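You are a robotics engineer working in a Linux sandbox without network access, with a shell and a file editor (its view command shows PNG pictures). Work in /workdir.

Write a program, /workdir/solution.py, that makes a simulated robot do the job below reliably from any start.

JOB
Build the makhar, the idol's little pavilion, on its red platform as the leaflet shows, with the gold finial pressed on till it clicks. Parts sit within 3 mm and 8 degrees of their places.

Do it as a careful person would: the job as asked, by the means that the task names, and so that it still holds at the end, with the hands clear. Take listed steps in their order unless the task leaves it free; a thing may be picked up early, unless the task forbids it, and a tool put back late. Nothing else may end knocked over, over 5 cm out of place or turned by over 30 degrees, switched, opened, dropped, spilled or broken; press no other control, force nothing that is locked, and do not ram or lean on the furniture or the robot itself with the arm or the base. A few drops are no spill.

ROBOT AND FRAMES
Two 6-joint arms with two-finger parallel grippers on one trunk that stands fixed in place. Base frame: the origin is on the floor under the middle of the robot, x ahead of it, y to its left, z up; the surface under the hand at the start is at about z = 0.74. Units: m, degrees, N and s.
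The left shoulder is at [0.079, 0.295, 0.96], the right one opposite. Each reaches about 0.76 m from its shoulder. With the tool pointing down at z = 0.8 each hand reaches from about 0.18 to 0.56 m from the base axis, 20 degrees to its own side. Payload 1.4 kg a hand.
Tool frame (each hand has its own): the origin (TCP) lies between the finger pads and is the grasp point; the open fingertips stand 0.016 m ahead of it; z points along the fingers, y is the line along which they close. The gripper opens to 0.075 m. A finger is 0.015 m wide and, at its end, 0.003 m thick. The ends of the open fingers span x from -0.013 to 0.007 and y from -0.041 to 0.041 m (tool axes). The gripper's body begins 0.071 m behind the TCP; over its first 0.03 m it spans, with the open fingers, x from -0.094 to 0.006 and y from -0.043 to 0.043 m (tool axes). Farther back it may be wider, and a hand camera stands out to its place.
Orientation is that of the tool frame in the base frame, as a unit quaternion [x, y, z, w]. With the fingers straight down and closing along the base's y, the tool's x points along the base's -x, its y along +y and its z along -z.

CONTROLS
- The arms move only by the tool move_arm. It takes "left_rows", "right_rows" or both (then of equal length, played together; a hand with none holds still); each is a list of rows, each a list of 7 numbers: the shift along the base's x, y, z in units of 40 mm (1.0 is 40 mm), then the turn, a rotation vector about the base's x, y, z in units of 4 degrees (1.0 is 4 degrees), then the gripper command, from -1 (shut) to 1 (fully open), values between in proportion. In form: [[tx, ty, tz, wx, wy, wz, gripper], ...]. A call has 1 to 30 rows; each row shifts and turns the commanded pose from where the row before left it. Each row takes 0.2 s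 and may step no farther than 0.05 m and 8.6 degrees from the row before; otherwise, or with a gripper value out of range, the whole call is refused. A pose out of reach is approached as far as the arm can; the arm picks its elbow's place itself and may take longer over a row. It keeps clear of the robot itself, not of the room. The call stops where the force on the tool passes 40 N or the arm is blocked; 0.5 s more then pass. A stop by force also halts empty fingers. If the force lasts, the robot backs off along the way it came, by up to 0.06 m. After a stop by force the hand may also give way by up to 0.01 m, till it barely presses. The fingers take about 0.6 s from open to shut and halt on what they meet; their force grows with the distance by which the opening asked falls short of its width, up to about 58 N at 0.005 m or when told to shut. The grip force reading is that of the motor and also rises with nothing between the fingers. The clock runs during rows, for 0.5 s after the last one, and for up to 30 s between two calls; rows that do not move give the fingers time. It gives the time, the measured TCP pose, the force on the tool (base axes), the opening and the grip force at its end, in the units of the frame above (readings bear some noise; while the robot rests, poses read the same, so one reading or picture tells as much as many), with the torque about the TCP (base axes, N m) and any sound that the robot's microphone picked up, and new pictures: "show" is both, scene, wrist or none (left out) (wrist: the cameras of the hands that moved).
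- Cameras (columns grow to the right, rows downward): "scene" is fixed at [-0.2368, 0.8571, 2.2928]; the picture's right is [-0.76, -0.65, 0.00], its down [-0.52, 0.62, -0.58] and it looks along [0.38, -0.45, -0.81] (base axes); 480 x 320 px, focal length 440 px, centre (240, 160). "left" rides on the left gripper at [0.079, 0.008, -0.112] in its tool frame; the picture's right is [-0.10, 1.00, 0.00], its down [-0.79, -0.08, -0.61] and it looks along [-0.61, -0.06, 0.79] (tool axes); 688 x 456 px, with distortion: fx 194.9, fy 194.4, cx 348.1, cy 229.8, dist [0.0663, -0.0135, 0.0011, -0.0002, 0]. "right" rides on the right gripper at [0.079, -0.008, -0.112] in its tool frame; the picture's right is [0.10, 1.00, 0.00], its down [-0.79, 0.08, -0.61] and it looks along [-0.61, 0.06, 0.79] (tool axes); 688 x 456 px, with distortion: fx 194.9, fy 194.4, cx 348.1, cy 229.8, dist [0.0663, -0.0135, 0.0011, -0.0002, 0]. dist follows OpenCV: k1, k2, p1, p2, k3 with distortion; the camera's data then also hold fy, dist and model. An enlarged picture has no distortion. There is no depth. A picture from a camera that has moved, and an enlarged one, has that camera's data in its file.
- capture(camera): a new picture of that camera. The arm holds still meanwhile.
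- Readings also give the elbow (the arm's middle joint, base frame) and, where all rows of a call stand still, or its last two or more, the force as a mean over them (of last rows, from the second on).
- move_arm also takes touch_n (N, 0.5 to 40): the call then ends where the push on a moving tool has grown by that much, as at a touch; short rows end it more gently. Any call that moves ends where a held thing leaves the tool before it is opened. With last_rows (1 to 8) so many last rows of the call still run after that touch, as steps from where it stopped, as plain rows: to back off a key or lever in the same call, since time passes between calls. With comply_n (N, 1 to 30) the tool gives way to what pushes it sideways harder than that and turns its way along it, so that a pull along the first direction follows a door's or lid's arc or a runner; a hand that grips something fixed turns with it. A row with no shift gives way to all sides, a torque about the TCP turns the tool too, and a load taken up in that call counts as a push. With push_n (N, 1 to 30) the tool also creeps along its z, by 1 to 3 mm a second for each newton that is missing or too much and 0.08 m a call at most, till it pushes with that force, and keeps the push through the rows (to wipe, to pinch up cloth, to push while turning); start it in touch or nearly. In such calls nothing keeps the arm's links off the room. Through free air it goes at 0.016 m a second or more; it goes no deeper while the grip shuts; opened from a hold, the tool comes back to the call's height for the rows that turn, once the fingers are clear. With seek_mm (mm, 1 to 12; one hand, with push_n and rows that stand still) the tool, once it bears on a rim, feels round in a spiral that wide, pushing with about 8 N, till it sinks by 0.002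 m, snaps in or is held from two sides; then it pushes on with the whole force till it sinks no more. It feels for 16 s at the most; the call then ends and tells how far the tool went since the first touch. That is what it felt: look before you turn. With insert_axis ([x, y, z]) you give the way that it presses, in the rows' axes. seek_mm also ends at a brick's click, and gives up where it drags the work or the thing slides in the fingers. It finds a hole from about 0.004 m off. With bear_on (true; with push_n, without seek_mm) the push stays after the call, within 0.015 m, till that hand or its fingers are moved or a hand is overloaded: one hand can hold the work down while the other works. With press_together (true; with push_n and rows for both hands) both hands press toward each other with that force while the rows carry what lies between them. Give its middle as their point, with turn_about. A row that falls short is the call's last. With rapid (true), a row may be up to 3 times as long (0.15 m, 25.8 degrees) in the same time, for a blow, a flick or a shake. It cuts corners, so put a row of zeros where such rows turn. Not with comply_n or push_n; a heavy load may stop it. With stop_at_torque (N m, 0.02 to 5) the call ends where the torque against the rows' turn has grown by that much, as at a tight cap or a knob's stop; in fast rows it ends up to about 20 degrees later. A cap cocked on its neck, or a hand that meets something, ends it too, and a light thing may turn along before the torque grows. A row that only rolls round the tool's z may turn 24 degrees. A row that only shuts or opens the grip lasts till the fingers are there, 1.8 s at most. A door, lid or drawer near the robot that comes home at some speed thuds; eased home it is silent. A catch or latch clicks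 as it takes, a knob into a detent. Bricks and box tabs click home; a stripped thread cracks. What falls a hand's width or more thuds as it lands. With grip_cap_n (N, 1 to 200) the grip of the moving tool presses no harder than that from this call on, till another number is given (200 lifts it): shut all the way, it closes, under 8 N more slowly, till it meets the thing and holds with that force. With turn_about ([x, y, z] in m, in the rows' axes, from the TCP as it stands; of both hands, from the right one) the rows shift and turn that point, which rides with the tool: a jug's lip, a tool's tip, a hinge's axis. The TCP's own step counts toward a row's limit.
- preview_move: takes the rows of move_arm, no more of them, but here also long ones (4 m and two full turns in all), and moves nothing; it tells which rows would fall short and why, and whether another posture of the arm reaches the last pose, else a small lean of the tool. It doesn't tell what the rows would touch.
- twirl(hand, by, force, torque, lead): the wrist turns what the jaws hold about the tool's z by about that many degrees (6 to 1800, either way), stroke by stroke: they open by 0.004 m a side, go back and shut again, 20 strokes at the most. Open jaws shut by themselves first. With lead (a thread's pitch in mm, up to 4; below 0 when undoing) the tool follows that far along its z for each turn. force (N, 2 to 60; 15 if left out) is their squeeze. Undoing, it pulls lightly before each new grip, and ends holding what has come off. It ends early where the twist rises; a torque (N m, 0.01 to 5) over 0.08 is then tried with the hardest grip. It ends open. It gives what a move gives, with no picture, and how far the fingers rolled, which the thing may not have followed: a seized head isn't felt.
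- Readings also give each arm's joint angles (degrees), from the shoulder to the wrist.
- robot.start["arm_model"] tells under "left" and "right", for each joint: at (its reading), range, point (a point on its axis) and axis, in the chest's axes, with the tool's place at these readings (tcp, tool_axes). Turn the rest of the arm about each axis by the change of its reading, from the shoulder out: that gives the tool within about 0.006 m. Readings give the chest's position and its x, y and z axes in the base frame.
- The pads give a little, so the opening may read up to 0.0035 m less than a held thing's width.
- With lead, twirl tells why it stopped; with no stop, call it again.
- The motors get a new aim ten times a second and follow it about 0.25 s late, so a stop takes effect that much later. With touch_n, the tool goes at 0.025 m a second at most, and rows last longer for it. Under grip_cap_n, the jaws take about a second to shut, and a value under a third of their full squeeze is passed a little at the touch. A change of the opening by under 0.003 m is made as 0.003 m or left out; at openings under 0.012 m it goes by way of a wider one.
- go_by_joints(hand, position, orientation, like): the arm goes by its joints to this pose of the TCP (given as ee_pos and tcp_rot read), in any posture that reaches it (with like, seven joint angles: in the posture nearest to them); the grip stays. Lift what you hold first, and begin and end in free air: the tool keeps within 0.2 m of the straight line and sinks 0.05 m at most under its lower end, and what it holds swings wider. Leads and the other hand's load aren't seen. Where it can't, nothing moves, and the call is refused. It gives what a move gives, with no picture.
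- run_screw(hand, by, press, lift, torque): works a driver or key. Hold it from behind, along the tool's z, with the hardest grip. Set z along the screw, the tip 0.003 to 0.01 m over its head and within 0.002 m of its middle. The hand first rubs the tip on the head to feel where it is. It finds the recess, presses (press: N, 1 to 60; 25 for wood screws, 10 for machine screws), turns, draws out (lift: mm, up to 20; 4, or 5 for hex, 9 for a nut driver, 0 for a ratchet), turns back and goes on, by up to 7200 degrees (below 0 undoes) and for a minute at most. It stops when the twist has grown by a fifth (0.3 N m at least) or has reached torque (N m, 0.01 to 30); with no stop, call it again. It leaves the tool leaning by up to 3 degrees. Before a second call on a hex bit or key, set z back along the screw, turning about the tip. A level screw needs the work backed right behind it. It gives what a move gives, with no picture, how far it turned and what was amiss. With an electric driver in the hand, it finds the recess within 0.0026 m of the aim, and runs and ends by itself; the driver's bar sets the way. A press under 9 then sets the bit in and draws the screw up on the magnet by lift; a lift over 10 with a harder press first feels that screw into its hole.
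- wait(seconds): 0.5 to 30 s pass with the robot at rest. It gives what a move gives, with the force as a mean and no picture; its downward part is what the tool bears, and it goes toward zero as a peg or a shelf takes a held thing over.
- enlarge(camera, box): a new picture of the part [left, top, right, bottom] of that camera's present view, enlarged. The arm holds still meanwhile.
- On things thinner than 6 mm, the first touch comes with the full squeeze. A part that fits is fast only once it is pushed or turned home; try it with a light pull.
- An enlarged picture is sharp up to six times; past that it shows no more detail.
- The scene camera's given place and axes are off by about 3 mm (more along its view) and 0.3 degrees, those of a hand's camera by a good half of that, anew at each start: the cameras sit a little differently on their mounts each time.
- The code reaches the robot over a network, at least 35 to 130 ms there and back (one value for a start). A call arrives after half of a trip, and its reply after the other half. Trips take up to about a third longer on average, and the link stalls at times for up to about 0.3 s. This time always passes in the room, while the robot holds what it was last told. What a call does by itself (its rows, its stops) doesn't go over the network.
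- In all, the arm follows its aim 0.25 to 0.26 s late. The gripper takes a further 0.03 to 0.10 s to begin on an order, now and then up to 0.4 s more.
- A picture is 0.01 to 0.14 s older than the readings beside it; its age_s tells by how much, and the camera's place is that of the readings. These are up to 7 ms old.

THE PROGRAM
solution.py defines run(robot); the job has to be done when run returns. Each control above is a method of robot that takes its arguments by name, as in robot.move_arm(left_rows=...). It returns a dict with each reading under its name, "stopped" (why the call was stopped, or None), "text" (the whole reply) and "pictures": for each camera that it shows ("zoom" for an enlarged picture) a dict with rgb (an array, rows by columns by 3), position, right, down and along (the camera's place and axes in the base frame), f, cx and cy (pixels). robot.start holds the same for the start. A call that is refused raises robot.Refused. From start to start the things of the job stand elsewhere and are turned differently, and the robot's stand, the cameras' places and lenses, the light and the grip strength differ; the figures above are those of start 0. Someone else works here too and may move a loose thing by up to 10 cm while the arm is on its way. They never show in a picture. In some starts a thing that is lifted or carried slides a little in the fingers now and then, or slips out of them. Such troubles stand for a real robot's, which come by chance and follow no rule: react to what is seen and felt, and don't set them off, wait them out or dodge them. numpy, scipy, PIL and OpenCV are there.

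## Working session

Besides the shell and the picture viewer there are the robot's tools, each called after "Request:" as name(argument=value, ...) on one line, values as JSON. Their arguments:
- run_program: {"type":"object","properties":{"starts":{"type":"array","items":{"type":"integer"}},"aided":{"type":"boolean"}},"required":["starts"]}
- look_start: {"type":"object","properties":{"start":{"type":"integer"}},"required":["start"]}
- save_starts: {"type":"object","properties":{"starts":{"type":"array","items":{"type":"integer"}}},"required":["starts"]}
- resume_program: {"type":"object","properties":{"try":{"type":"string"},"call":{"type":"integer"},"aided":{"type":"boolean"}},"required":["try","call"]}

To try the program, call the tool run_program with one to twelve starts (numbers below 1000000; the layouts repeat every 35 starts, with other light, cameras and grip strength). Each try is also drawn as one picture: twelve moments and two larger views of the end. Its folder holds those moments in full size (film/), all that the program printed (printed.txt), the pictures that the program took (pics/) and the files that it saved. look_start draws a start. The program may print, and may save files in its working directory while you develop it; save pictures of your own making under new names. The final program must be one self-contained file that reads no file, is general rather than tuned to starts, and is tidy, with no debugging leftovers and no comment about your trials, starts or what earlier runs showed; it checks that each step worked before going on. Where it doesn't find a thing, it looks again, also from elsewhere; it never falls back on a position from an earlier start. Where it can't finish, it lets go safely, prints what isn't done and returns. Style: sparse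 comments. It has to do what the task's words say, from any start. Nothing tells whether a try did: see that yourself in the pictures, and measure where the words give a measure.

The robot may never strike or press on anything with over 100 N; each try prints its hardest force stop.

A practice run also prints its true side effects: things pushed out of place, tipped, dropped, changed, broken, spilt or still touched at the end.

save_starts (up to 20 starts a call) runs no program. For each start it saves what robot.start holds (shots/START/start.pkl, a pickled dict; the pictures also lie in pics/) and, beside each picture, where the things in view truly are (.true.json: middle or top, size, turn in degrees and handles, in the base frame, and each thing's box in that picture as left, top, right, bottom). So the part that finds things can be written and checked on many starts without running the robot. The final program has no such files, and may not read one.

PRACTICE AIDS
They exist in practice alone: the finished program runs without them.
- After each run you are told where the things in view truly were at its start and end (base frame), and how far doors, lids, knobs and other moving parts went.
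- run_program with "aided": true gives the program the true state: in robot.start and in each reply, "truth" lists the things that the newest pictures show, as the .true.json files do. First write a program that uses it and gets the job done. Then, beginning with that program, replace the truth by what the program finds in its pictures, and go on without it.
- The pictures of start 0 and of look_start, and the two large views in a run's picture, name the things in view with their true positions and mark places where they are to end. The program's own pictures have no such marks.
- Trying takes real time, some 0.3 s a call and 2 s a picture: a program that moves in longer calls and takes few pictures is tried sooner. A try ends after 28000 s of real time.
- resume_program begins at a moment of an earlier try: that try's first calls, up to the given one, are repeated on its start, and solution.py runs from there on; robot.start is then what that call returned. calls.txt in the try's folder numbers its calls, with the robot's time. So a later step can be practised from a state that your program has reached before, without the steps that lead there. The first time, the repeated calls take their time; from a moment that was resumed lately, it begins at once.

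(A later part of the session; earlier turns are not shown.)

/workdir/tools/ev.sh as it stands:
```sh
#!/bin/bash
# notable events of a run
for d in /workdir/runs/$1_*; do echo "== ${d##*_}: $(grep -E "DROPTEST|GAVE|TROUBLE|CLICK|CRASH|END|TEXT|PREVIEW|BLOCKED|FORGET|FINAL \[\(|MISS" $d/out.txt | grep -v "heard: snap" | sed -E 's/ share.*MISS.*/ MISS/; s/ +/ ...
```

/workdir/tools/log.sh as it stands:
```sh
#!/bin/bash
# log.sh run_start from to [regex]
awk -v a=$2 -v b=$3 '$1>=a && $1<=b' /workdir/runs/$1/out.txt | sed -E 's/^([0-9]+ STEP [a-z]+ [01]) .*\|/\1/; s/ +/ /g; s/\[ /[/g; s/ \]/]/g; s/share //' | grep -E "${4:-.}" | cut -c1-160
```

Request:
run_program(starts=[59,62,64,58,71,74,76,80,85,90,67,47])

```text
start 59: the program ran to its end; ended at 979 s after 1011 calls; force stops 0; side effects: none; picture: runs/027_start59/film.png
truly, at the start (base frame, m): red platform middle [0.481, 0.125, 0.759], turned -92.0 degrees; yellow seat middle [0.353, 0.29, 0.761], turned -90.0 degrees; green back panel middle [0.483, -0.285, 0.812], turned 0.0 degrees; green railing middle [0.438, -0.075, 0.779], turned -90.0 degrees; green railing middle [0.438, -0.175, 0.779], turned -90.0 degrees; cream pillar middle [0.61, -0.295, 0.859], turned -90.0 degrees; cream pillar middle [0.61, -0.215, 0.859], turned -90.0 degrees; cream pillar middle [0.61, -0.135, 0.859], turned -90.0 degrees; cream pillar middle [0.61, -0.055, 0.859], turned -90.0 degrees; red beam middle [0.334, -0.125, 0.766], turned -90.0 degrees; orange arch middle [0.493, -0.13, 0.783], turned -90.0 degrees; red beam middle [0.388, -0.125, 0.766], turned -90.0 degrees; orange arch middle [0.549, -0.13, 0.783], turned -90.0 degrees; red roof middle [0.543, 0.365, 0.794], turned -90.0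 degrees; yellow corner dome middle [0.414, 0.455, 0.768], turned 120.0 degrees; yellow corner dome middle [0.349, 0.573, 0.756], turned -168.0 degrees
truly, at the end (base frame, m): red platform middle [0.479, 0.124, 0.759], turned -93.0 degrees; yellow seat middle [0.484, 0.124, 0.777], turned -93.0 degrees; green back panel middle [0.534, 0.122, 0.816], turned 87.0 degrees; green railing middle [0.484, 0.202, 0.783], turned -3.0 degrees; green railing middle [0.475, 0.046, 0.783], turned -3.0 degrees; cream pillar middle [0.53, 0.043, 0.857], turned -62.0 degrees; cream pillar middle [0.42, 0.049, 0.857], turned -63.0 degrees; cream pillar middle [0.428, 0.205, 0.857], turned -56.0 degrees; cream pillar middle [0.538, 0.199, 0.857], turned -78.0 degrees; red beam middle [0.484, 0.201, 0.924], turned -3.0 degrees; orange arch middle [0.535, 0.121, 0.915], turned -93.0 degrees; red beam middle [0.475, 0.046, 0.924], turned 177.0 degrees; orange arch middle [0.424, 0.127, 0.915], turned -93.0 degrees; red roof middle [0.479, 0.125, 0.984], turned -93.0 degrees; yellow corner dome middle [0.539, 0.199, 0.964], turned 77.0 degrees; yellow corner dome middle [0.53, 0.043, 0.964], turned -178.0 degrees

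start 62: the program ran to its end; ended at 1069 s after 1104 calls; force stops 0; side effects: none; picture: runs/027_start62/film.png
truly, at the start (base frame, m): red platform middle [0.497, 0.109, 0.759], turned -86.0 degrees; yellow seat middle [0.353, 0.29, 0.761], turned -90.0 degrees; green back panel middle [0.483, -0.285, 0.812], turned 0.0 degrees; green railing middle [0.438, -0.075, 0.779], turned -90.0 degrees; green railing middle [0.438, -0.175, 0.779], turned -90.0 degrees; cream pillar middle [0.61, -0.295, 0.859], turned -90.0 degrees; cream pillar middle [0.61, -0.215, 0.859], turned -90.0 degrees; cream pillar middle [0.61, -0.135, 0.859], turned -90.0 degrees; cream pillar middle [0.61, -0.055, 0.859], turned -90.0 degrees; red beam middle [0.334, -0.125, 0.766], turned -90.0 degrees; orange arch middle [0.493, -0.13, 0.783], turned -90.0 degrees; red beam middle [0.388, -0.125, 0.766], turned -90.0 degrees; orange arch middle [0.549, -0.13, 0.783], turned -90.0 degrees; red roof middle [0.543, 0.365, 0.794], turned -90.0 degrees; yellow corner dome middle [0.511, 0.608, 0.756], turned -179.0 degrees; yellow corner dome middle [0.418, 0.454, 0.768], turned 24.0 degrees
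truly, at the end (base frame, m): red platform middle [0.497, 0.108, 0.759], turned -86.0 degrees; yellow seat middle [0.502, 0.108, 0.777], turned -176.0 degrees; green back panel middle [0.552, 0.111, 0.816], turned 94.0 degrees; green railing middle [0.493, 0.186, 0.783], turned 4.0 degrees; green railing middle [0.502, 0.03, 0.783], turned 4.0 degrees; cream pillar middle [0.557, 0.034, 0.857], turned -56.0 degrees; cream pillar middle [0.447, 0.027, 0.857], turned -71.0 degrees; cream pillar middle [0.437, 0.182, 0.857], turned -56.0 degrees; cream pillar middle [0.547, 0.189, 0.857], turned -71.0 degrees; red beam middle [0.492, 0.186, 0.924], turned 3.0 degrees; orange arch middle [0.553, 0.112, 0.915], turned -86.0 degrees; red beam middle [0.502, 0.031, 0.924], turned 4.0 degrees; orange arch middle [0.442, 0.104, 0.915], turned -86.0 degrees; red roof middle [0.497, 0.109, 0.984], turned -86.0 degrees; yellow corner dome middle [0.557, 0.034, 0.964], turned 141.0 degrees; yellow corner dome middle [0.437, 0.183, 0.964], turned 157.0 degrees

start 64: the program ran to its end; ended at 1078 s after 1045 calls; force stops 0; side effects: none; picture: runs/027_start64/film.png
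truly, at the start (base frame, m): red platform middle [0.452, -0.091, 0.759], turned -84.0 degrees; yellow seat middle [0.303, 0.09, 0.761], turned -90.0 degrees; green back panel middle [0.433, -0.485, 0.812], turned 0.0 degrees; green railing middle [0.388, -0.275, 0.779], turned -90.0 degrees; green railing middle [0.388, -0.375, 0.779], turned -90.0 degrees; cream pillar middle [0.56, -0.495, 0.859], turned -90.0 degrees; cream pillar middle [0.56, -0.415, 0.859], turned -90.0 degrees; cream pillar middle [0.56, -0.335, 0.859], turned -90.0 degrees; cream pillar middle [0.56, -0.255, 0.859], turned -90.0 degrees; red beam middle [0.284, -0.325, 0.766], turned -90.0 degrees; orange arch middle [0.443, -0.33, 0.783], turned -90.0 degrees; red beam middle [0.338, -0.325, 0.766], turned -90.0 degrees; orange arch middle [0.499, -0.33, 0.783], turned -90.0 degrees; red roof middle [0.493, 0.165, 0.794], turned -90.0 degrees; yellow corner dome middle [0.271, 0.337, 0.768], turned -138.0 degrees; yellow corner dome middle [0.454, 0.344, 0.768], turned -65.0 degrees
truly, at the end (base frame, m): red platform middle [0.452, -0.091, 0.759], turned -84.0 degrees; yellow seat middle [0.457, -0.091, 0.777], turned 6.0 degrees; green back panel middle [0.507, -0.086, 0.816], turned 96.0 degrees; green railing middle [0.46, -0.169, 0.783], turned -174.0 degrees; green railing middle [0.444, -0.014, 0.783], turned 6.0 degrees; cream pillar middle [0.515, -0.163, 0.857], turned -43.0 degrees; cream pillar middle [0.498, -0.008, 0.857], turned -55.0 degrees; cream pillar middle [0.389, -0.019, 0.857], turned -9.0 degrees; cream pillar middle [0.406, -0.175, 0.857], turned -54.0 degrees; red beam middle [0.461, -0.169, 0.924], turned -174.0 degrees; orange arch middle [0.398,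 -0.097, 0.915], turned -84.0 degrees; red beam middle [0.443, -0.014, 0.924], turned 6.0 degrees; orange arch middle [0.507, -0.085, 0.915], turned -84.0 degrees; red roof middle [0.452, -0.092, 0.984], turned -84.0 degrees; yellow corner dome middle [0.516, -0.163, 0.964], turned 160.0 degrees; yellow corner dome middle [0.406, -0.175, 0.964], turned -73.0 degrees

start 58: the program ran to its end; ended at 1076 s after 1074 calls; force stops 0; side effects: none; picture: runs/027_start58/film.png
truly, at the start (base frame, m): red platform middle [0.514, 0.002, 0.759], turned -85.0 degrees; yellow seat middle [0.291, 0.199, 0.757], turned 29.0 degrees; green back panel middle [0.483, -0.385, 0.812], turned 0.0 degrees; green railing middle [0.438, -0.175, 0.779], turned -90.0 degrees; green railing middle [0.438, -0.275, 0.779], turned -90.0 degrees; cream pillar middle [0.61, -0.395, 0.859], turned -90.0 degrees; cream pillar middle [0.61, -0.315, 0.859], turned -90.0 degrees; cream pillar middle [0.61, -0.235, 0.859], turned -90.0 degrees; cream pillar middle [0.61, -0.155, 0.859], turned -90.0 degrees; red beam middle [0.334, -0.225, 0.766], turned -90.0 degrees; orange arch middle [0.493, -0.23, 0.783], turned -90.0 degrees; red beam middle [0.388, -0.225, 0.766], turned -90.0 degrees; orange arch middle [0.549, -0.23, 0.783], turned -90.0 degrees; red roof middle [0.543, 0.265, 0.794], turned -90.0 degrees; yellow corner dome middle [0.287, 0.409, 0.756], turned 100.0 degrees; yellow corner dome middle [0.406, 0.361, 0.768], turned -154.0 degrees
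truly, at the end (base frame, m): red platform middle [0.514, 0.002, 0.759], turned -85.0 degrees; yellow seat middle [0.519, 0.003, 0.777], turned -85.0 degrees; green back panel middle [0.569, 0.007, 0.816], turned 95.0 degrees; green railing middle [0.508, 0.08, 0.783], turned 5.0 degrees; green railing middle [0.521, -0.075, 0.783], turned 5.0 degrees; cream pillar middle [0.453, 0.076, 0.857], turned -26.0 degrees; cream pillar middle [0.575, -0.071, 0.857], turned -70.0 degrees; cream pillar middle [0.466, -0.08, 0.857], turned -25.0 degrees; cream pillar middle [0.563, 0.085, 0.857], turned -85.0 degrees; red beam middle [0.507, 0.08, 0.924], turned 5.0 degrees; orange arch middle [0.569, 0.006, 0.915], turned -85.0 degrees; red beam middle [0.521, -0.076, 0.924], turned -175.0 degrees; orange arch middle [0.459, -0.003, 0.915], turned -85.0 degrees; red roof middle [0.513, 0.002, 0.984], turned -85.0 degrees; yellow corner dome middle [0.575, -0.071, 0.964], turned -45.0 degrees; yellow corner dome middle [0.465, -0.08, 0.964], turned 92.0 degrees

start 71: the program ran to its end; ended at 1229 s after 1149 calls; force stops 0; side effects: none; picture: runs/027_start71/film.png
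truly, at the start (base frame, m): red platform middle [0.545, -0.043, 0.759], turned -90.0 degrees; yellow seat middle [0.309, 0.131, 0.761], turned 59.0 degrees; green back panel middle [0.483, -0.435, 0.812], turned 0.0 degrees; green railing middle [0.438, -0.225, 0.779], turned -90.0 degrees; green railing middle [0.438, -0.325, 0.779], turned -90.0 degrees; cream pillar middle [0.61, -0.445, 0.859], turned -90.0 degrees; cream pillar middle [0.61, -0.365, 0.859], turned -90.0 degrees; cream pillar middle [0.61, -0.285, 0.859], turned -90.0 degrees; cream pillar middle [0.61, -0.205, 0.859], turned -90.0 degrees; red beam middle [0.334, -0.275, 0.766], turned -90.0 degrees; orange arch middle [0.493, -0.28, 0.783], turned -90.0 degrees; red beam middle [0.388, -0.275, 0.766], turned -90.0 degrees; orange arch middle [0.549, -0.28, 0.783], turned -90.0 degrees; red roof middle [0.543, 0.215, 0.794], turned -90.0 degrees; yellow corner dome middle [0.46, 0.452, 0.756], turned -25.0 degrees; yellow corner dome middle [0.297, 0.422, 0.756], turned -63.0 degrees
truly, at the end (base frame, m): red platform middle [0.514, -0.061, 0.759], turned -89.0 degrees; yellow seat middle [0.519, -0.06, 0.777], turned 0.0 degrees; green back panel middle [0.569, -0.06, 0.816], turned 91.0 degrees; green railing middle [0.513, 0.017, 0.783], turned -179.0 degrees; green railing middle [0.515, -0.139, 0.783], turned 1.0 degrees; cream pillar middle [0.568, 0.018, 0.857], turned -60.0 degrees; cream pillar middle [0.46, -0.139, 0.857], turned -104.0 degrees; cream pillar middle [0.57, -0.138, 0.857], turned -75.0 degrees; cream pillar middle [0.458, 0.017, 0.857], turned -73.0 degrees; red beam middle [0.514, 0.017, 0.924], turned 1.0 degrees; orange arch middle [0.57, -0.06, 0.915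], turned -89.0 degrees; red beam middle [0.515, -0.139, 0.924], turned -179.0 degrees; orange arch middle [0.46, -0.061, 0.915], turned -89.0 degrees; red roof middle [0.514, -0.06, 0.984], turned -89.0 degrees; yellow corner dome middle [0.568, 0.017, 0.964], turned -46.0 degrees; yellow corner dome middle [0.458, 0.017, 0.964], turned 99.0 degrees

start 74: the program ran to its end; ended at 1129 s after 1036 calls; force stops 0; side effects: none; picture: runs/027_start74/film.png
truly, at the start (base frame, m): red platform middle [0.414, -0.079, 0.759], turned -87.0 degrees; yellow seat middle [0.353, 0.09, 0.761], turned -90.0 degrees; green back panel middle [0.483, -0.485, 0.812], turned 0.0 degrees; green railing middle [0.438, -0.275, 0.779], turned -90.0 degrees; green railing middle [0.438, -0.375, 0.779], turned -90.0 degrees; cream pillar middle [0.61, -0.495, 0.859], turned -90.0 degrees; cream pillar middle [0.61, -0.415, 0.859], turned -90.0 degrees; cream pillar middle [0.61, -0.335, 0.859], turned -90.0 degrees; cream pillar middle [0.61, -0.255, 0.859], turned -90.0 degrees; red beam middle [0.334, -0.325, 0.766], turned -90.0 degrees; orange arch middle [0.493, -0.33, 0.783], turned -90.0 degrees; red beam middle [0.388, -0.325, 0.766], turned -90.0 degrees; orange arch middle [0.549, -0.33, 0.783], turned -90.0 degrees; red roof middle [0.543, 0.165, 0.794], turned -90.0 degrees; yellow corner dome middle [0.342, 0.38, 0.756], turned -60.0 degrees; yellow corner dome middle [0.323, 0.302, 0.768], turned 159.0 degrees
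truly, at the end (base frame, m): red platform middle [0.414, -0.079, 0.759], turned -87.0 degrees; yellow seat middle [0.42, -0.079, 0.777], turned -177.0 degrees; green back panel middle [0.469, -0.076, 0.816], turned 93.0 degrees; green railing middle [0.419, -0.157, 0.783], turned -177.0 degrees; green railing middle [0.41, -0.002, 0.783], turned 3.0 degrees; cream pillar middle [0.364, -0.161, 0.857], turned 18.0 degrees; cream pillar middle [0.465, 0.002, 0.857], turned -57.0 degrees; cream pillar middle [0.474, -0.154, 0.857], turned -26.0 degrees; cream pillar middle [0.355, -0.005, 0.857], turned 4.0 degrees; red beam middle [0.419, -0.157, 0.924], turned -177.0 degrees; orange arch middle [0.36, -0.083, 0.915], turned 93.0 degrees; red beam middle [0.41, -0.002, 0.924], turned -177.0 degrees; orange arch middle [0.47, -0.076, 0.915], turned 93.0 degrees; red roof middle [0.414, -0.079, 0.984], turned -87.0 degrees; yellow corner dome middle [0.355, -0.005, 0.964], turned 131.0 degrees; yellow corner dome middle [0.474, -0.154, 0.964], turned 131.0 degrees

start 76: the program ran to its end; ended at 1194 s after 1103 calls; force stops 0; side effects: none; picture: runs/027_start76/film.png
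truly, at the start (base frame, m): red platform middle [0.46, -0.044, 0.759], turned -95.0 degrees; yellow seat middle [0.353, 0.14, 0.761], turned -90.0 degrees; green back panel middle [0.483, -0.435, 0.812], turned 0.0 degrees; green railing middle [0.438, -0.225, 0.779], turned -90.0 degrees; green railing middle [0.438, -0.325, 0.779], turned -90.0 degrees; cream pillar middle [0.61, -0.445, 0.859], turned -90.0 degrees; cream pillar middle [0.61, -0.365, 0.859], turned -90.0 degrees; cream pillar middle [0.61, -0.285, 0.859], turned -90.0 degrees; cream pillar middle [0.61, -0.205, 0.859], turned -90.0 degrees; red beam middle [0.334, -0.275, 0.766], turned -90.0 degrees; orange arch middle [0.493, -0.28, 0.783], turned -90.0 degrees; red beam middle [0.388, -0.275, 0.766], turned -90.0 degrees; orange arch middle [0.549, -0.28, 0.783], turned -90.0 degrees; red roof middle [0.543, 0.215, 0.794], turned -90.0 degrees; yellow corner dome middle [0.539, 0.445, 0.756], turned -44.0 degrees; yellow corner dome middle [0.539, 0.35, 0.768], turned -16.0 degrees
truly, at the end (base frame, m): red platform middle [0.47, -0.062, 0.759], turned -95.0 degrees; yellow seat middle [0.475, -0.062, 0.777], turned 175.0 degrees; green back panel middle [0.525, -0.066, 0.816], turned 85.0 degrees; green railing middle [0.477, 0.016, 0.783], turned 175.0 degrees; green railing middle [0.463, -0.139, 0.783], turned -5.0 degrees; cream pillar middle [0.531, 0.012, 0.857], turned -40.0 degrees; cream pillar middle [0.408, -0.134, 0.857], turned -110.0 degrees; cream pillar middle [0.518, -0.144, 0.857], turned -80.0 degrees; cream pillar middle [0.422, 0.021, 0.857], turned -78.0 degrees; red beam middle [0.477, 0.016, 0.924], turned -5.0 degrees; orange arch middle [0.525, -0.066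, 0.915], turned -95.0 degrees; red beam middle [0.463, -0.139, 0.924], turned 175.0 degrees; orange arch middle [0.415, -0.057, 0.915], turned -95.0 degrees; red roof middle [0.47, -0.06, 0.984], turned -95.0 degrees; yellow corner dome middle [0.531, 0.011, 0.964], turned -89.0 degrees; yellow corner dome middle [0.518, -0.144, 0.964], turned -11.0 degrees

start 80: the program ran to its end; ended at 1177 s after 1104 calls; force stops 0; side effects: none; picture: runs/027_start80/film.png
truly, at the start (base frame, m): red platform middle [0.477, -0.044, 0.759], turned -91.0 degrees; yellow seat middle [0.3, 0.133, 0.758], turned 0.0 degrees; green back panel middle [0.483, -0.435, 0.812], turned 0.0 degrees; green railing middle [0.438, -0.225, 0.779], turned -90.0 degrees; green railing middle [0.438, -0.325, 0.779], turned -90.0 degrees; cream pillar middle [0.61, -0.445, 0.859], turned -90.0 degrees; cream pillar middle [0.61, -0.365, 0.859], turned -90.0 degrees; cream pillar middle [0.61, -0.285, 0.859], turned -90.0 degrees; cream pillar middle [0.61, -0.205, 0.859], turned -90.0 degrees; red beam middle [0.334, -0.275, 0.766], turned -90.0 degrees; orange arch middle [0.493, -0.28, 0.783], turned -90.0 degrees; red beam middle [0.388, -0.275, 0.766], turned -90.0 degrees; orange arch middle [0.549, -0.28, 0.783], turned -90.0 degrees; red roof middle [0.543, 0.215, 0.794], turned -90.0 degrees; yellow corner dome middle [0.535, 0.422, 0.756], turned 157.0 degrees; yellow corner dome middle [0.475, 0.457, 0.756], turned -35.0 degrees
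truly, at the end (base frame, m): red platform middle [0.467, -0.061, 0.759], turned -91.0 degrees; yellow seat middle [0.472, -0.061, 0.777], turned 179.0 degrees; green back panel middle [0.522, -0.062, 0.816], turned 89.0 degrees; green railing middle [0.468, 0.017, 0.783], turned 179.0 degrees; green railing middle [0.466, -0.139, 0.783], turned -1.0 degrees; cream pillar middle [0.523, 0.016, 0.857], turned -61.0 degrees; cream pillar middle [0.411, -0.138, 0.857], turned -17.0 degrees; cream pillar middle [0.521, -0.139, 0.857], turned -75.0 degrees; cream pillar middle [0.413, 0.018, 0.857], turned -91.0 degrees; red beam middle [0.468, 0.017, 0.924], turned 179.0 degrees; orange arch middle [0.522, -0.062, 0.915], turned -91.0 degrees; red beam middle [0.466, -0.139, 0.924], turned 179.0 degrees; orange arch middle [0.412, -0.06, 0.915], turned -91.0 degrees; red roof middle [0.467, -0.06, 0.984], turned -91.0 degrees; yellow corner dome middle [0.411, -0.138, 0.964], turned 85.0 degrees; yellow corner dome middle [0.413, 0.018, 0.964], turned -66.0 degrees

start 85: the program ran to its end; ended at 957 s after 1014 calls; force stops 0; side effects: none; picture: runs/027_start85/film.png
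truly, at the start (base frame, m): red platform middle [0.464, -0.003, 0.759], turned 13.0 degrees; yellow seat middle [0.3, 0.199, 0.759], turned -68.0 degrees; green back panel middle [0.483, -0.385, 0.812], turned 0.0 degrees; green railing middle [0.438, -0.175, 0.779], turned -90.0 degrees; green railing middle [0.438, -0.275, 0.779], turned -90.0 degrees; cream pillar middle [0.61, -0.395, 0.859], turned -90.0 degrees; cream pillar middle [0.61, -0.315, 0.859], turned -90.0 degrees; cream pillar middle [0.61, -0.235, 0.859], turned -90.0 degrees; cream pillar middle [0.61, -0.155, 0.859], turned -90.0 degrees; red beam middle [0.334, -0.225, 0.766], turned -90.0 degrees; orange arch middle [0.493, -0.23, 0.783], turned -90.0 degrees; red beam middle [0.388, -0.225, 0.766], turned -90.0 degrees; orange arch middle [0.549, -0.23, 0.783], turned -90.0 degrees; red roof middle [0.543, 0.265, 0.794], turned -90.0 degrees; yellow corner dome middle [0.366, 0.487, 0.756], turned -91.0 degrees; yellow corner dome middle [0.321, 0.457, 0.756], turned 85.0 degrees
truly, at the end (base frame, m): red platform middle [0.464, -0.003, 0.759], turned 13.0 degrees; yellow seat middle [0.463, 0.001, 0.777], turned -167.0 degrees; green back panel middle [0.452, 0.051, 0.816], turned 13.0 degrees; green railing middle [0.541, 0.015, 0.783], turned -77.0 degrees; green railing middle [0.388, -0.02, 0.783], turned -77.0 degrees; cream pillar middle [0.376, 0.034, 0.857], turned 1.0 degrees; cream pillar middle [0.553, -0.039, 0.857], turned -63.0 degrees; cream pillar middle [0.4, -0.074, 0.857], turned -17.0 degrees; cream pillar middle [0.528, 0.068, 0.857], turned -13.0 degrees; red beam middle [0.541, 0.014, 0.924], turned -77.0 degrees; orange arch middle [0.452, 0.051, 0.915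], turned -167.0 degrees; red beam middle [0.389, -0.02, 0.924], turned -77.0 degrees; orange arch middle [0.476, -0.057, 0.915], turned -167.0 degrees; red roof middle [0.464, -0.002, 0.984], turned -167.0 degrees; yellow corner dome middle [0.4, -0.074, 0.964], turned 15.0 degrees; yellow corner dome middle [0.376, 0.033, 0.964], turned -47.0 degrees

start 90: the program ran to its end; ended at 1266 s after 1315 calls; force stops 0; side effects: none; picture: runs/027_start90/film.png
truly, at the start (base frame, m): red platform middle [0.558, 0.109, 0.759], turned -95.0 degrees; yellow seat middle [0.403, 0.29, 0.761], turned -90.0 degrees; green back panel middle [0.512, -0.283, 0.812], turned -1.0 degrees; green railing middle [0.469, -0.072, 0.779], turned -91.0 degrees; green railing middle [0.468, -0.172, 0.779], turned -91.0 degrees; cream pillar middle [0.639, -0.294, 0.859], turned -91.0 degrees; cream pillar middle [0.64, -0.214, 0.859], turned -91.0 degrees; cream pillar middle [0.64, -0.134, 0.859], turned -91.0 degrees; cream pillar middle [0.641, -0.054, 0.859], turned -91.0 degrees; red beam middle [0.364, -0.121, 0.766], turned -91.0 degrees; orange arch middle [0.523, -0.128, 0.783], turned -91.0 degrees; red beam middle [0.418, -0.122, 0.766], turned -91.0 degrees; orange arch middle [0.727, -0.208, 0.766], turned -78.0 degrees; red roof middle [0.593, 0.365, 0.794], turned -90.0 degrees; yellow corner dome middle [0.38, 0.583, 0.756], turned -61.0 degrees; yellow corner dome middle [0.386, 0.514, 0.768], turned 129.0 degrees
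truly, at the end (base frame, m): red platform middle [0.531, 0.093, 0.759], turned -94.0 degrees; yellow seat middle [0.536, 0.093, 0.777], turned -94.0 degrees; green back panel middle [0.586, 0.089, 0.816], turned 86.0 degrees; green railing middle [0.537, 0.17, 0.783], turned -4.0 degrees; green railing middle [0.525, 0.015, 0.783], turned -4.0 degrees; cream pillar middle [0.58, 0.011, 0.857], turned -66.0 degrees; cream pillar middle [0.47, 0.019, 0.857], turned -68.0 degrees; cream pillar middle [0.481, 0.174, 0.857], turned -71.0 degrees; cream pillar middle [0.592, 0.167, 0.857], turned -76.0 degrees; red beam middle [0.537, 0.171, 0.924], turned -4.0 degrees; orange arch middle [0.586, 0.089, 0.915], turned 86.0 degrees; red beam middle [0.525, 0.015, 0.924], turned -4.0 degrees; orange arch middle [0.476, 0.096, 0.915], turned -94.0 degrees; red roof middle [0.53, 0.093, 0.984], turned -94.0 degrees; yellow corner dome middle [0.47, 0.019, 0.964], turned -140.0 degrees; yellow corner dome middle [0.58, 0.011, 0.964], turned -106.0 degrees

start 67: the program ran to its end; ended at 1610 s after 2015 calls; force stops 0; side effects: none; picture: runs/027_start67/film.png
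truly, at the start (base frame, m): red platform middle [0.516, 0.005, 0.759], turned 78.0 degrees; yellow seat middle [0.35, 0.198, 0.761], turned -90.0 degrees; green back panel middle [0.483, -0.385, 0.812], turned 0.0 degrees; green railing middle [0.438, -0.175, 0.779], turned -90.0 degrees; green railing middle [0.438, -0.275, 0.779], turned -90.0 degrees; cream pillar middle [0.61, -0.395, 0.859], turned -90.0 degrees; cream pillar middle [0.61, -0.315, 0.859], turned -90.0 degrees; cream pillar middle [0.61, -0.235, 0.859], turned -90.0 degrees; cream pillar middle [0.61, -0.155, 0.859], turned -90.0 degrees; red beam middle [0.334, -0.225, 0.766], turned -90.0 degrees; orange arch middle [0.493, -0.23, 0.783], turned -90.0 degrees; red beam middle [0.388, -0.225, 0.766], turned -90.0 degrees; orange arch middle [0.549, -0.23, 0.783], turned -90.0 degrees; red roof middle [0.539, 0.275, 0.794], turned -90.0 degrees; yellow corner dome middle [0.414, 0.355, 0.768], turned 152.0 degrees; yellow corner dome middle [0.465, 0.412, 0.768], turned 147.0 degrees
truly, at the end (base frame, m): red platform middle [0.435, 0.259, 0.759], turned 100.0 degrees; yellow seat middle [0.43, 0.258, 0.777], turned -170.0 degrees; green back panel middle [0.464, 0.007, 0.813], turned -40.0 degrees; green railing middle [0.421, 0.336, 0.783], turned 10.0 degrees; green railing middle [0.449, 0.183, 0.783], turned 10.0 degrees; cream pillar middle [0.597, -0.089, 0.859], turned -80.0 degrees; cream pillar middle [0.583, -0.011, 0.859], turned -80.0 degrees; cream pillar middle [0.569, 0.068, 0.859], turned -80.0 degrees; cream pillar middle [0.555, 0.146, 0.859], turned -81.0 degrees; red beam middle [0.295, 0.029, 0.766], turned -80.0 degrees; orange arch middle [0.451, 0.052, 0.783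], turned -80.0 degrees; red beam middle [0.348, 0.038, 0.766], turned -80.0 degrees; orange arch middle [0.509, 0.062, 0.783], turned -80.0 degrees; red roof middle [0.459, 0.489, 0.794], turned -80.0 degrees; yellow corner dome middle [0.322, 0.546, 0.768], turned 162.0 degrees; yellow corner dome middle [0.363, 0.612, 0.768], turned 156.0 degrees
Not finished: the back panel couldn't be put in place. Not in place: ['back panel', 'pillar', 'pillar', 'pillar', 'pillar', 'beam', 'beam', 'arch', 'arch', 'roof', 'corner dome', 'corner dome', 'corner dome', 'corner dome', 'orange dome', 'green dome', 'finial']

start 47: the program ran to its end; ended at 1135 s after 1099 calls; force stops 0; side effects: none; picture: runs/027_start47/film.png
truly, at the start (base frame, m): red platform middle [0.47, 0.007, 0.759], turned -81.0 degrees; yellow seat middle [0.403, 0.19, 0.761], turned -90.0 degrees; green back panel middle [0.533, -0.385, 0.812], turned 0.0 degrees; green railing middle [0.488, -0.175, 0.779], turned -90.0 degrees; green railing middle [0.488, -0.275, 0.779], turned -90.0 degrees; cream pillar middle [0.66, -0.395, 0.859], turned -90.0 degrees; cream pillar middle [0.66, -0.315, 0.859], turned -90.0 degrees; cream pillar middle [0.66, -0.235, 0.859], turned -90.0 degrees; cream pillar middle [0.66, -0.155, 0.859], turned -90.0 degrees; red beam middle [0.384, -0.225, 0.766], turned -90.0 degrees; orange arch middle [0.462, -0.34, 0.763], turned -1.0 degrees; red beam middle [0.438, -0.225, 0.766], turned -90.0 degrees; orange arch middle [0.599, -0.23, 0.783], turned -90.0 degrees; red roof middle [0.593, 0.265, 0.794], turned -90.0 degrees; yellow corner dome middle [0.327, 0.376, 0.75], turned -64.0 degrees; yellow corner dome middle [0.462, 0.469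, 0.756], turned 17.0 degrees
truly, at the end (base frame, m): red platform middle [0.47, 0.007, 0.759], turned -81.0 degrees; yellow seat middle [0.475, 0.008, 0.777], turned -171.0 degrees; green back panel middle [0.525, 0.015, 0.816], turned 99.0 degrees; green railing middle [0.458, 0.084, 0.783], turned -171.0 degrees; green railing middle [0.483, -0.07, 0.783], turned 9.0 degrees; cream pillar middle [0.403, 0.075, 0.857], turned -21.0 degrees; cream pillar middle [0.537, -0.061, 0.857], turned -65.0 degrees; cream pillar middle [0.429, -0.079, 0.857], turned -21.0 degrees; cream pillar middle [0.512, 0.093, 0.857], turned -80.0 degrees; red beam middle [0.457, 0.084, 0.924], turned 10.0 degrees; orange arch middle [0.525, 0.016, 0.915], turned 100.0 degrees; red beam middle [0.483, -0.07, 0.924], turned -170.0 degrees; orange arch middle [0.416, -0.002, 0.915], turned -80.0 degrees; red roof middle [0.47, 0.008, 0.984], turned -81.0 degrees; yellow corner dome middle [0.429, -0.079, 0.964], turned -6.0 degrees; yellow corner dome middle [0.511, 0.093, 0.964], turned -67.0 degrees
```

```bash
cd /workdir; tools/ev.sh 027 70 10; for d in runs/027_*; do echo "$(basename $d): $(grep LEAN $d/out.txt | awk '{print $1, $3}' | tr '\n' ';')"; done
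```

```text
== start47: 8 l arch MISS|38 r arch MISS|924 TROUBLE the orange dome has moved|946 r orange dome MISS|1066 CLICK True|1099 END placed 20 cpu 99|
== start58: 680 DROPTEST roof|683 TROUBLE the roof slipped|914 r orange dome MISS|945 DROPTEST green dome|948 TROUBLE the green dome slipped|1046 CLICK True|1074 END placed 20 cpu 64|
== start59: 653 l roof MISS|656 TROUBLE the roof isn't where it was|660 l roof MISS|983 CLICK True|1011 END placed 20 cpu 66|
== start62: 434 BLOCKED 14.6 of 16.8|1078 CLICK True|1104 END placed 20 cpu 66|
== start64: 449 r pillar MISS|648 l roof MISS|653 TROUBLE the roof isn't where it was|656 r roof MISS|1021 CLICK True|1045 END placed 20 cpu 69|
== start67: 245 DROPTEST back panel|265 r platform MISS|267 l platform MISS|274 TROUBLE the platform isn't where it was|277 l platform MISS|286 l roof MISS|287 l rack MISS|303 l back panel MISS|320 r back panel MISS|352 BLOCKED 6.4 of 12.0|
== start71: 462 l back panel MISS|618 BLOCKED 44.8 of 45.0|636 BLOCKED 44.2 of 45.0|959 l corner dome MISS|1126 CLICK True|1149 END placed 20 cpu 87|
== start74: 635 r pillar MISS|803 r platform MISS|1014 CLICK True|1036 END placed 20 cpu 58|
== start76: 472 BLOCKED 15.1 of 16.8|892 r orange dome MISS|895 TROUBLE the orange dome isn't where it was|898 l orange dome MISS|907 r orange dome MISS|917 l orange dome MISS|983 l green dome MISS|1023 TROUBLE the fingers don't get round the finial|1076 CLICK True|1103 END placed 20 cpu 152|
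== start80: 820 l corner dome MISS|823 TROUBLE the corner dome isn't where it was|826 l corner dome MISS|1077 CLICK True|1104 END placed 20 cpu 86|
== start85: 361 BLOCKED 14.4 of 16.8|985 CLICK True|1000 l railing MISS|1014 END placed 20 cpu 59|
== start90: 10 l arch MISS|40 r arch MISS|58 l arch MISS|79 r arch MISS|79 FORGET arch|671 TROUBLE the arch has shifted in the fingers|702 BLOCKED 38.9 of 33.0|721 BLOCKED 39.5 of 33.0|740 BLOCKED 36.8 of 33.0|759 BLOCKED 38.1 of 33.0|
027_start47: 307 4.8;329 0.1;480 0.2;576 -0.0;1077 0.0;
027_start58: 320 -0.1;488 -0.1;573 0.1;1056 -2.0;
027_start59: 293 -0.0;474 -0.0;561 -0.0;992 0.4;
027_start62: 369 4.8;390 0.1;575 -0.3;664 0.2;1087 0.1;
027_start64: 291 -0.1;455 -0.4;538 -0.1;1031 -0.1;
027_start67: 
027_start71: 293 -0.1;457 4.9;476 5.0;499 4.7;516 4.6;533 -0.7;661 0.2;1136 0.4;
027_start74: 267 0.0;417 4.7;437 -2.2;458 4.5;478 -0.3;560 -0.1;1023 -0.1;
027_start76: 299 -0.1;491 0.0;584 0.1;1085 0.2;
027_start80: 318 -4.9;335 4.7;352 -0.2;533 0.0;617 -0.2;1087 -0.3;
027_start85: 288 0.1;460 -0.1;550 0.6;995 -0.2;
027_start90: 337 0.1;501 -0.0;595 -0.1;1295 -0.2;
```

```bash
cd /workdir && n=$(grep -m1 DROPTEST runs/027_start67/out.txt | cut -d' ' -f1); tools/log.sh 027_start67 $((n-4)) $((n+150)) "PICK|INSERT|DOWN|TROUBLE|MISS|PLACED|TEXT|FORGET|IDENT|GAVE|PLAN|HELD|CRASH|DROP|RELOC|TRAVEL" | cut -c1-150 | head -30
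```

```text
242 HELD [1.16 0.43] width 5.0
242 INSERT back panel right [0. 0.06 0.02] lean 23 [37. 48.8 64.96 48.53 14.71 -38.61]
244 TRAVEL left 2 [0.43 0.19 0.9] [-0.2 -0.88 2.96 -0.06 -0.19 -0.16] care 1
245 DROPTEST back panel
248 TRAVEL right 4 [0.47 0.02 0.88] [18.44 -398.37 -4.38 -0.19 0.24 -77.64] care 1
265 LOOK right platform 0.77 n 300 q 0.03 s 0 [-0.21 0.1 0.19 -0.02 0.05 0.] MISS #136
267 LOOK left platform 0.71 n 300 q 0.03 s 1 [-0.08 -0.57 0.19 0.06 0.11 -0.12] MISS #138
274 TROUBLE the platform isn't where it was
276 TRAVEL left 2 [0.55 0.16 0.97] [0.43 -3.41 -1.11 0.04 0.05 -0.19] care 1
277 LOOK left platform 0.81 n 300 q 0.02 s 1 [-0.1 -1. 0.32 -0.1 0.01 -0.01] MISS #140
279 IDENT left [0.44 0.27 0.74] platform n 300 q 0.58 s 11 tilt 1 {'platform': 0.58} #141
280 IDENT left [0.44 0.27 0.74] platform n 300 q 0.58 s 11 tilt 1 {'roof': 0.54, 'platform': 0.58} #142
280 LOOK left platform 0.81 n 300 q 0.02 s 1 [-0.1 -1. 0.32 -0.1 0.01 -0.01] MISS #143
280 IDENT left [0.44 0.27 0.74] platform n 287 q 0.53 s 10 tilt 1 {'platform': 0.53} #144
281 IDENT left [0.48 0.42 0.74] platform n 186 q 0.20 s 1 tilt 0 {'platform': 0.2} #145
281 IDENT left [0.44 0.27 0.74] platform n 287 q 0.53 s 10 tilt 1 {'roof': 0.64, 'platform': 0.53} #146
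282 IDENT left [0.45 0.39 0.81] roof n 95 q 0.36 s 2 tilt 133 {'roof': 0.36, 'platform': 0.2} #147
284 TRAVEL left 2 [0.3 0.28 1.02] [1. 0.59 0.95 -0.12 0.16 0.36] care 1
285 LOOK left platform 0.58 n 300 q 0.03 s 0 [0.03 -0.47 -0.04 0.01 0.07 0.04] MISS #148
286 LOOK left roof 1.00 n 300 q 0.03 s 3 [0.9 -1.82 0.75 -0.15 -0.09 -0.08] MISS #149
287 LOOK left rack 0.41 n 104 q 0.09 s 1 [-0.24 -0.97 1.23 -0.08 0.01 0.02] MISS #150
289 IDENT left [0.44 0.27 0.74] platform n 300 q 0.70 s 1 tilt 0 {'platform': 0.7} #151
290 IDENT left [0.46 0.5 0.75] roof n 300 q 0.98 s 1 tilt 0 {'roof': 0.98} #152
292 TRAVEL left 2 [0.29 0.09 1.] [1.04 -0.81 1.19 -0.15 0. 0.09] care 1
295 LOOK left rack 0.65 n 143 q 0.08 s 1 [0.65 0.97 -0.48 0.02 0.02 0.1] MISS #155
297 TRAVEL left 2 [0.26 0.44 1.03] [0.54 -1.43 1.49 -0.09 0.02 -0.17] care 1
299 TRAVEL right 2 [0.27 -0.01 1.17] [-15.17 20.88 1.17 2.69 1.61 3.92] care 1
300 PICK back panel left air [0.28 0.03 1.16] lean 50 grasp [32.93 0. 98.03] [-0.79 0. -0.61]
302 TRAVEL left 2 [0.25 0.09 1.19] [1.34 0.82 2.94 -0.39 -0.32 0.31] care 1
303 LOOK left back panel 0.74 n 100 q 0.35 s 8 [-3.47 -2.91 -4.83 -0.84 0.82 2.98] MISS #156
```

```bash
cd /workdir; tools/log.sh 027_start71 455 533 | cut -c1-110 | grep -v "LOOK.*platform" | head -48
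```

```text
455 TRAVEL right 3 [0.46 -0.08 0.99] [-2.67 -1.35 1.3 0.19 0.06 -0.17] care 1
457 LOOK right back panel 0.69 n 98 q 0.79 s 4 [5.19 -0.41 -0.6 0.67 5.23 -0.16] #207
457 LEAN 4.9 foot -0.2 0
457 CHECKPOINT nudge real 603 cpu 52 sim 447
459 TRAVEL right 3 [0.58 -0.05 0.9] [-4.77 1.35 -1.4 -0.33 0.27 -0.03] care 1
460 LOOK right back panel 0.69 n 100 q 0.78 s 1 [-0.52 -0.4 0. 0.01 0.09 0.2] #208
462 LOOK left back panel 0.31 n 45 q 0.22 s 1 [-0.35 -0.08 -0.39 -0.03 0.01 -0.08] MISS #210
463 STEP right 0 [-3.84 -1.68 0.15 0. 0.3 -0.19]
464 STEP right 0 [-2.32 0.01 -0.62 0.1 0.31 -0.22]
465 STEP right 0 [0.18 -0.96 -2.83 -0.02 0.12 -0.05]
466 STEP right 0 [-0.08 -0.74 -2.61 -0.02 0.11 -0.05]
467 STEP right 0 [-0.18 -0.44 -2.51 -0.02 0.11 -0.05]
469 STEP right 1 [1.4 -0.09 3.3 -0.09 -0.29 0.25]
470 STEP right 1 [-0.75 2.15 4.15 -0.07 -0.57 0.3]
471 STEP right 0 [2.89 -0.92 3.39 0.32 -0.77 -0.06]
472 STEP right 0 [-0.84 1.26 2.46 -0.08 -0.38 0.27]
474 TRAVEL right 4 [0.53 -0.18 0.92] [-4.16 0.58 2.15 0.16 -0.25 0.36] care 1
476 LOOK right back panel 0.69 n 98 q 0.76 s 0 [-0.09 0.23 -0.18 0.09 0.08 -0.02] #212
476 LEAN 5.0 foot -0.3 0
476 CHECKPOINT nudge real 628 cpu 53 sim 475
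478 TRAVEL left 2 [0.26 0.44 1.03] [-0.08 -1.03 -0.04 0.19 0.04 0.15] care 1
482 TRAVEL right 4 [0.58 -0.06 0.9] [-5.48 0.44 -0.66 -0.17 0.44 -0.38] care 1
483 LOOK right back panel 0.71 n 100 q 0.80 s 0 [-0.32 -0.23 0.38 0.05 0. 0.17] #213
485 LOOK left back panel 0.42 n 74 q 0.95 s 0 [0.07 -0.22 0.06 -0.1 0.09 -0.01] #215
486 STEP right 0 [-3.92 -0.72 0.29 -0.04 0.44 -0.41]
487 STEP right 0 [1.78 0.05 5.19 0.61 -0.84 -0.08]
488 STEP right 0 [-1.34 -2.43 -4.34 -0.17 0.13 -0.08]
489 STEP right 0 [-2.02 -1.16 -4.22 -0.09 0.32 0.21]
490 STEP right 0 [-0.26 -0.69 -0.15 -0.15 0.2 -0.06]
492 STEP right 1 [0.45 0.96 3.54 0.07 -0.47 0.14]
494 STEP right 1 [-2.42 1.48 1.02 0.39 -0.4 0.35]
495 STEP right 0 [1.1 -1.47 3.2 0.33 -0.68 0.05]
496 STEP right 0 [-1.66 0.87 1.23 0.31 -0.2 0.19]
498 TRAVEL right 2 [0.48 -0.06 0.97] [-2.61 -1.79 1.03 0.24 -0.16 -0.07] care 1
499 LOOK right back panel 0.71 n 100 q 0.80 s 3 [-0.17 -1.24 0.58 0.07 -0.52 -0.33] #216
499 LEAN 4.7 foot -0.4 0
499 CHECKPOINT nudge real 655 cpu 54 sim 509
501 TRAVEL right 4 [0.58 -0.05 0.9] [-6.63 0.12 2.26 0.07 0.2 -0.54] care 1
502 LOOK right back panel 0.69 n 100 q 0.82 s 0 [0.17 0.11 0.02 -0.08 0.46 0.1] #217
504 LOOK left back panel 0.42 n 74 q 0.96 s 1 [-0.08 -0.33 0.05 -0.09 -0.03 -0.06] #219
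505 STEP right 0 [-6.08 -1.22 0.77 0.13 0.39 -0.34]
506 STEP right 0 [-4.34 -2.12 -1.63 -0.06 0.43 -0.2]
507 STEP right 0 [0.77 -0.98 -1.56 0.03 -0.01 -0.09]
509 STEP right 1 [1.93 -1.77 2.29 -0.01 -0.51 0.1]
510 STEP right 1 [-1.18 0.94 0.19 0.1 -0.54 0.45]
511 STEP right 0 [3.01 -1.95 2.53 0.43 -0.67 0.1]
512 STEP right 0 [-2.14 -0.15 -0.02 0.04 -0.11 0.22]
514 TRAVEL left 2 [0.6 0.12 1.] [-0.06 3.51 0.9 0.15 -0.16 0.5] care 1
```

```bash
cd /workdir && tools/log.sh 027_start90 595 900 "PICK|INSERT|DOWN|TROUBLE|MISS|PLACED|TEXT|PLAN|HELD|HOVER|ENTRY|BLOCKED|WIDTH" | cut -c1-130 | head -44
```

```text
595 PLAN arch [6.3, 9.9]
595 PICK arch right rest [0.53 -0.12 0.81] lean 15 grasp [-1.09 -0. 13.54] [-0.26 -0. -0.97]
604 WIDTH 21.1 for 22.0
607 HELD [0.56 0.12] width 21.1
609 PICK arch left air [0.42 0.02 1.1] lean 58 grasp [-37.26 19.79 6.] [0.13 -0.99 -0.]
617 WIDTH 10.9 for 12.0
621 HELD [1.97 0.24] width 10.9
621 INSERT arch left [0. 0.06 0.19] lean 90 [-32.14 41.31 123.01 -74.09 36.19 -90.07]
635 HOVER [-0.55 0.25 3.48 -0. 0.01 0.02] sd [4.11 0.61 0.43]
636 ENTRY [-0.86 -0.68 -8.44 0.16 0.29 0.01]
645 PLACED arch [0.5 0.09] [0.32 0.33 0.21 0.05 0.02 -0.07] 0
645 PLAN arch [5.8]
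645 PICK arch right rest [0.71 -0.21 0.79] lean 66 grasp [-1.67 19.21 9.25] [0.24 -0.88 -0.41]
652 WIDTH 10.9 for 12.0
655 HELD [5.53 22.19] width 10.9
655 INSERT arch right [0. -0.06 0.19] lean 88 [52.72 42.14 118.14 -67.73 -42.62 91.13]
671 TROUBLE the arch has shifted in the fingers
671 INSERT arch right [0. -0.06 0.19] lean 90 [55.37 46.01 113.73 -70.17 -54.17 89.26]
695 HOVER [-0.12 0.24 7.99 0.66 -0.5 -0.06] sd [3.83 0.58 0.42]
702 ENTRY [-0.53 0.88 5.93 -0.54 -0.05 0.17]
702 BLOCKED 38.9 of 33.0
714 HOVER [0.29 0.26 7.7 0.4 -0.34 0.01] sd [3.74 0.52 0.37]
721 ENTRY [-0.75 0.99 6.51 -0.45 -0.15 0.39]
721 BLOCKED 39.5 of 33.0
733 HOVER [-0.01 0.14 8.06 0.5 -0.48 0.02] sd [3.7 0.52 0.36]
740 ENTRY [-0.32 0.07 3.82 2.32 0.02 -0.07]
740 BLOCKED 36.8 of 33.0
752 HOVER [-0.73 1.16 6.73 1.05 -0.36 0.3] sd [3.84 0.64 0.43]
759 ENTRY [-0.6 0.12 5.06 1.2 -0.21 0.18]
759 BLOCKED 38.1 of 33.0
772 HOVER [-0.25 0.16 6.5 0.7 -0.34 -0.01] sd [3.93 0.54 0.45]
779 ENTRY [0.23 0.13 5.96 0.63 -0.27 0.15]
779 BLOCKED 39.0 of 33.0
790 HOVER [-0.46 0.17 6.68 0.7 -0.39 -0.] sd [3.84 0.5 0.41]
797 ENTRY [-0.57 -0.09 6.2 0.4 -0.29 -0.03]
797 BLOCKED 39.2 of 33.0
798 TROUBLE the arch won't go in
798 INSERT arch right [0. -0.06 0.19] lean 90 [55.84 46.42 112.92 -69.62 -54.58 89.61]
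814 HOVER [-0.18 0.86 8.26 0.62 -0.55 0.14] sd [3.5 0.47 0.41]
821 ENTRY [0.11 0.5 6.43 -0.77 0.12 0.13]
821 BLOCKED 39.4 of 33.0
833 HOVER [0.25 0.16 7.58 0.05 -0.33 -0.14] sd [3.55 0.53 0.47]
840 ENTRY [0.23 0.63 6.15 -0.82 0.11 0.11]
840 BLOCKED 39.1 of 33.0
```

```bash
cd /workdir && tools/log.sh 027_start90 841 990 "PICK|INSERT|DOWN|TROUBLE|MISS|PLACED|TEXT|PLAN|HELD|HOVER|ENTRY|WIDTH" | cut -c1-110 | head -14; tools/log.sh 027_start90 645 695 "LOOK" | cut -c1-120; sed -n '/def make_arch/,/^def /p' src/shapes.py
```

```text
854 HOVER [0.13 0.25 7.19 0.45 -0.37 -0.18] sd [3.4 0.56 0.39]
861 ENTRY [-0.24 0.51 6.49 -0.5 -0.02 0.07]
873 HOVER [0.14 0.63 7.59 0.69 -0.4 0.03] sd [3.31 0.53 0.41]
880 ENTRY [0.52 0.63 7.06 0.14 0.03 0.06]
893 HOVER [-0.03 0.49 8.08 0.8 -0.31 0.01] sd [3.27 0.52 0.46]
900 ENTRY [0.22 0.2 7.29 0.16 0.07 0.23]
911 HOVER [0.01 0.51 7.86 0.66 -0.53 0.1] sd [3.23 0.48 0.41]
918 ENTRY [-0.49 -0.44 4.21 2.21 -0.06 -0.05]
919 TROUBLE the arch won't go in
922 PICK arch left air [0.44 0.03 1.14] lean 56 grasp [-32.07 0. 8.83] [0.71 -0. -0.71]
929 WIDTH 21.0 for 22.0
933 HELD [1.07 0.32] width 21.0
933 INSERT arch left [0. -0.06 0.19] lean 45 [-10.8 34.07 73.08 65.45 -44.78 79.43]
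951 HOVER [-0.51 0.08 2.88 0.08 0.14 -0.05] sd [3.43 0.33 0.2]
645 LOOK right arch 0.64 n 78 q 0.95 s 5 [1.84 -0.3 -0.08 -0.22 -0.08 0.11] #281
648 LOOK right arch 0.82 n 154 q 0.92 s 2 [0.12 -0.81 0.86 -0.03 0.03 0.14] #282
650 LOOK right arch 0.85 n 152 q 0.92 s 2 [0.38 0.62 -0.23 0.01 0.09 0.31] #283
655 LOOK right arch 0.53 n 119 q 0.69 s 7 [1.77 1.11 -1.2 1.19 0.06 1.26] #284
666 LOOK right pillar 0.60 n 245 q 0.88 s 8 [1.54 -1.82 -0.12 0.05 -0.15 -0.] #285
667 LOOK right pillar 0.75 n 274 q 0.82 s 5 [-0.62 0.36 -0.28 -0.37 -0.15 -0.] #286
668 LOOK right arch 0.56 n 109 q 0.69 s 3 [0.85 -0.17 -0.22 -0.03 0.12 1.16] #287
669 LOOK left pillar 0.82 n 300 q 0.84 s 6 [0.29 1.4 -1.23 -0.2 -0.09 -0.] #288
670 LOOK left pillar 0.79 n 300 q 0.86 s 6 [0.96 0.03 0.39 -0.36 -0.08 -0.] #289
671 LOOK left arch 0.82 n 133 q 0.93 s 56 [-4.54 4.74 1.42 -0.58 2.26 8.38] 6 #290
672 LOOK left platform 0.34 n 201 q 0.74 s 8 [0.46 1.76 -0.16 0.46 -0.4 0.31] #291
674 LOOK right pillar 0.40 n 149 q 0.88 s 22 [-2.14 2.33 0.13 0.16 0.1 0.] 0.4 #292
675 LOOK right pillar 0.74 n 292 q 0.83 s 2 [-0.45 0.71 -0.03 -0.25 -0.14 -0.] #293
676 LOOK right arch 0.60 n 113 q 0.76 s 11 [0.79 -4.05 -0.59 0.05 -0.28 -0.74] #294
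677 LOOK left pillar 0.82 n 300 q 0.85 s 10 [-0.14 -0.97 -0.19 -0.54 -0.06 -0.] #295
678 LOOK left pillar 0.78 n 300 q 0.85 s 18 [-1.25 -0.34 0.02 -0.52 -0.01 -0.] 0.4 #296
679 LOOK left arch 0.85 n 148 q 0.85 s 2 [-0.2 1.83 0.27 0.09 0.15 0.07] #297
685 LOOK right pillar 0.56 n 195 q 0.89 s 3 [-0.62 0.2 -0.44 0.04 -0.07 0.] #298
686 LOOK right pillar 0.70 n 280 q 0.82 s 47 [0.25 2.55 0.61 -1.6 -0.14 -0.] 0.8 #299
687 LOOK right arch 0.56 n 109 q 0.77 s 1 [0.07 -0.16 0.02 -0.14 -0.39 -0.31] #300
688 LOOK left pillar 0.84 n 300 q 0.84 s 4 [0.66 0.12 -0.28 -0.16 -0.04 -0.] #301
689 LOOK left pillar 0.79 n 300 q 0.81 s 4 [-0.84 0.6 -0.5 -0.3 0.07 -0.] #302
690 LOOK left arch 0.85 n 148 q 0.86 s 9 [0.33 2.51 0.73 0.15 0.05 0.1] #303
def make_arch():
    s = make_bar("arch", ORANGE, 92, 78)
    curve = [(62, -41), (52, -41), (45, -30), (31, -18), (19, -12.3), (0, -3.5)]
    for (x0, z0), (x1, z1) in zip(curve, curve[1:]):
        for way in (-1, 1):
            s.block(plate([(way * x0, z0), (way * x1, z1), (way * x0, 1), (way * x1, 1)], 2.5), ORANGE)
    return s.done()


def make_roof():
```

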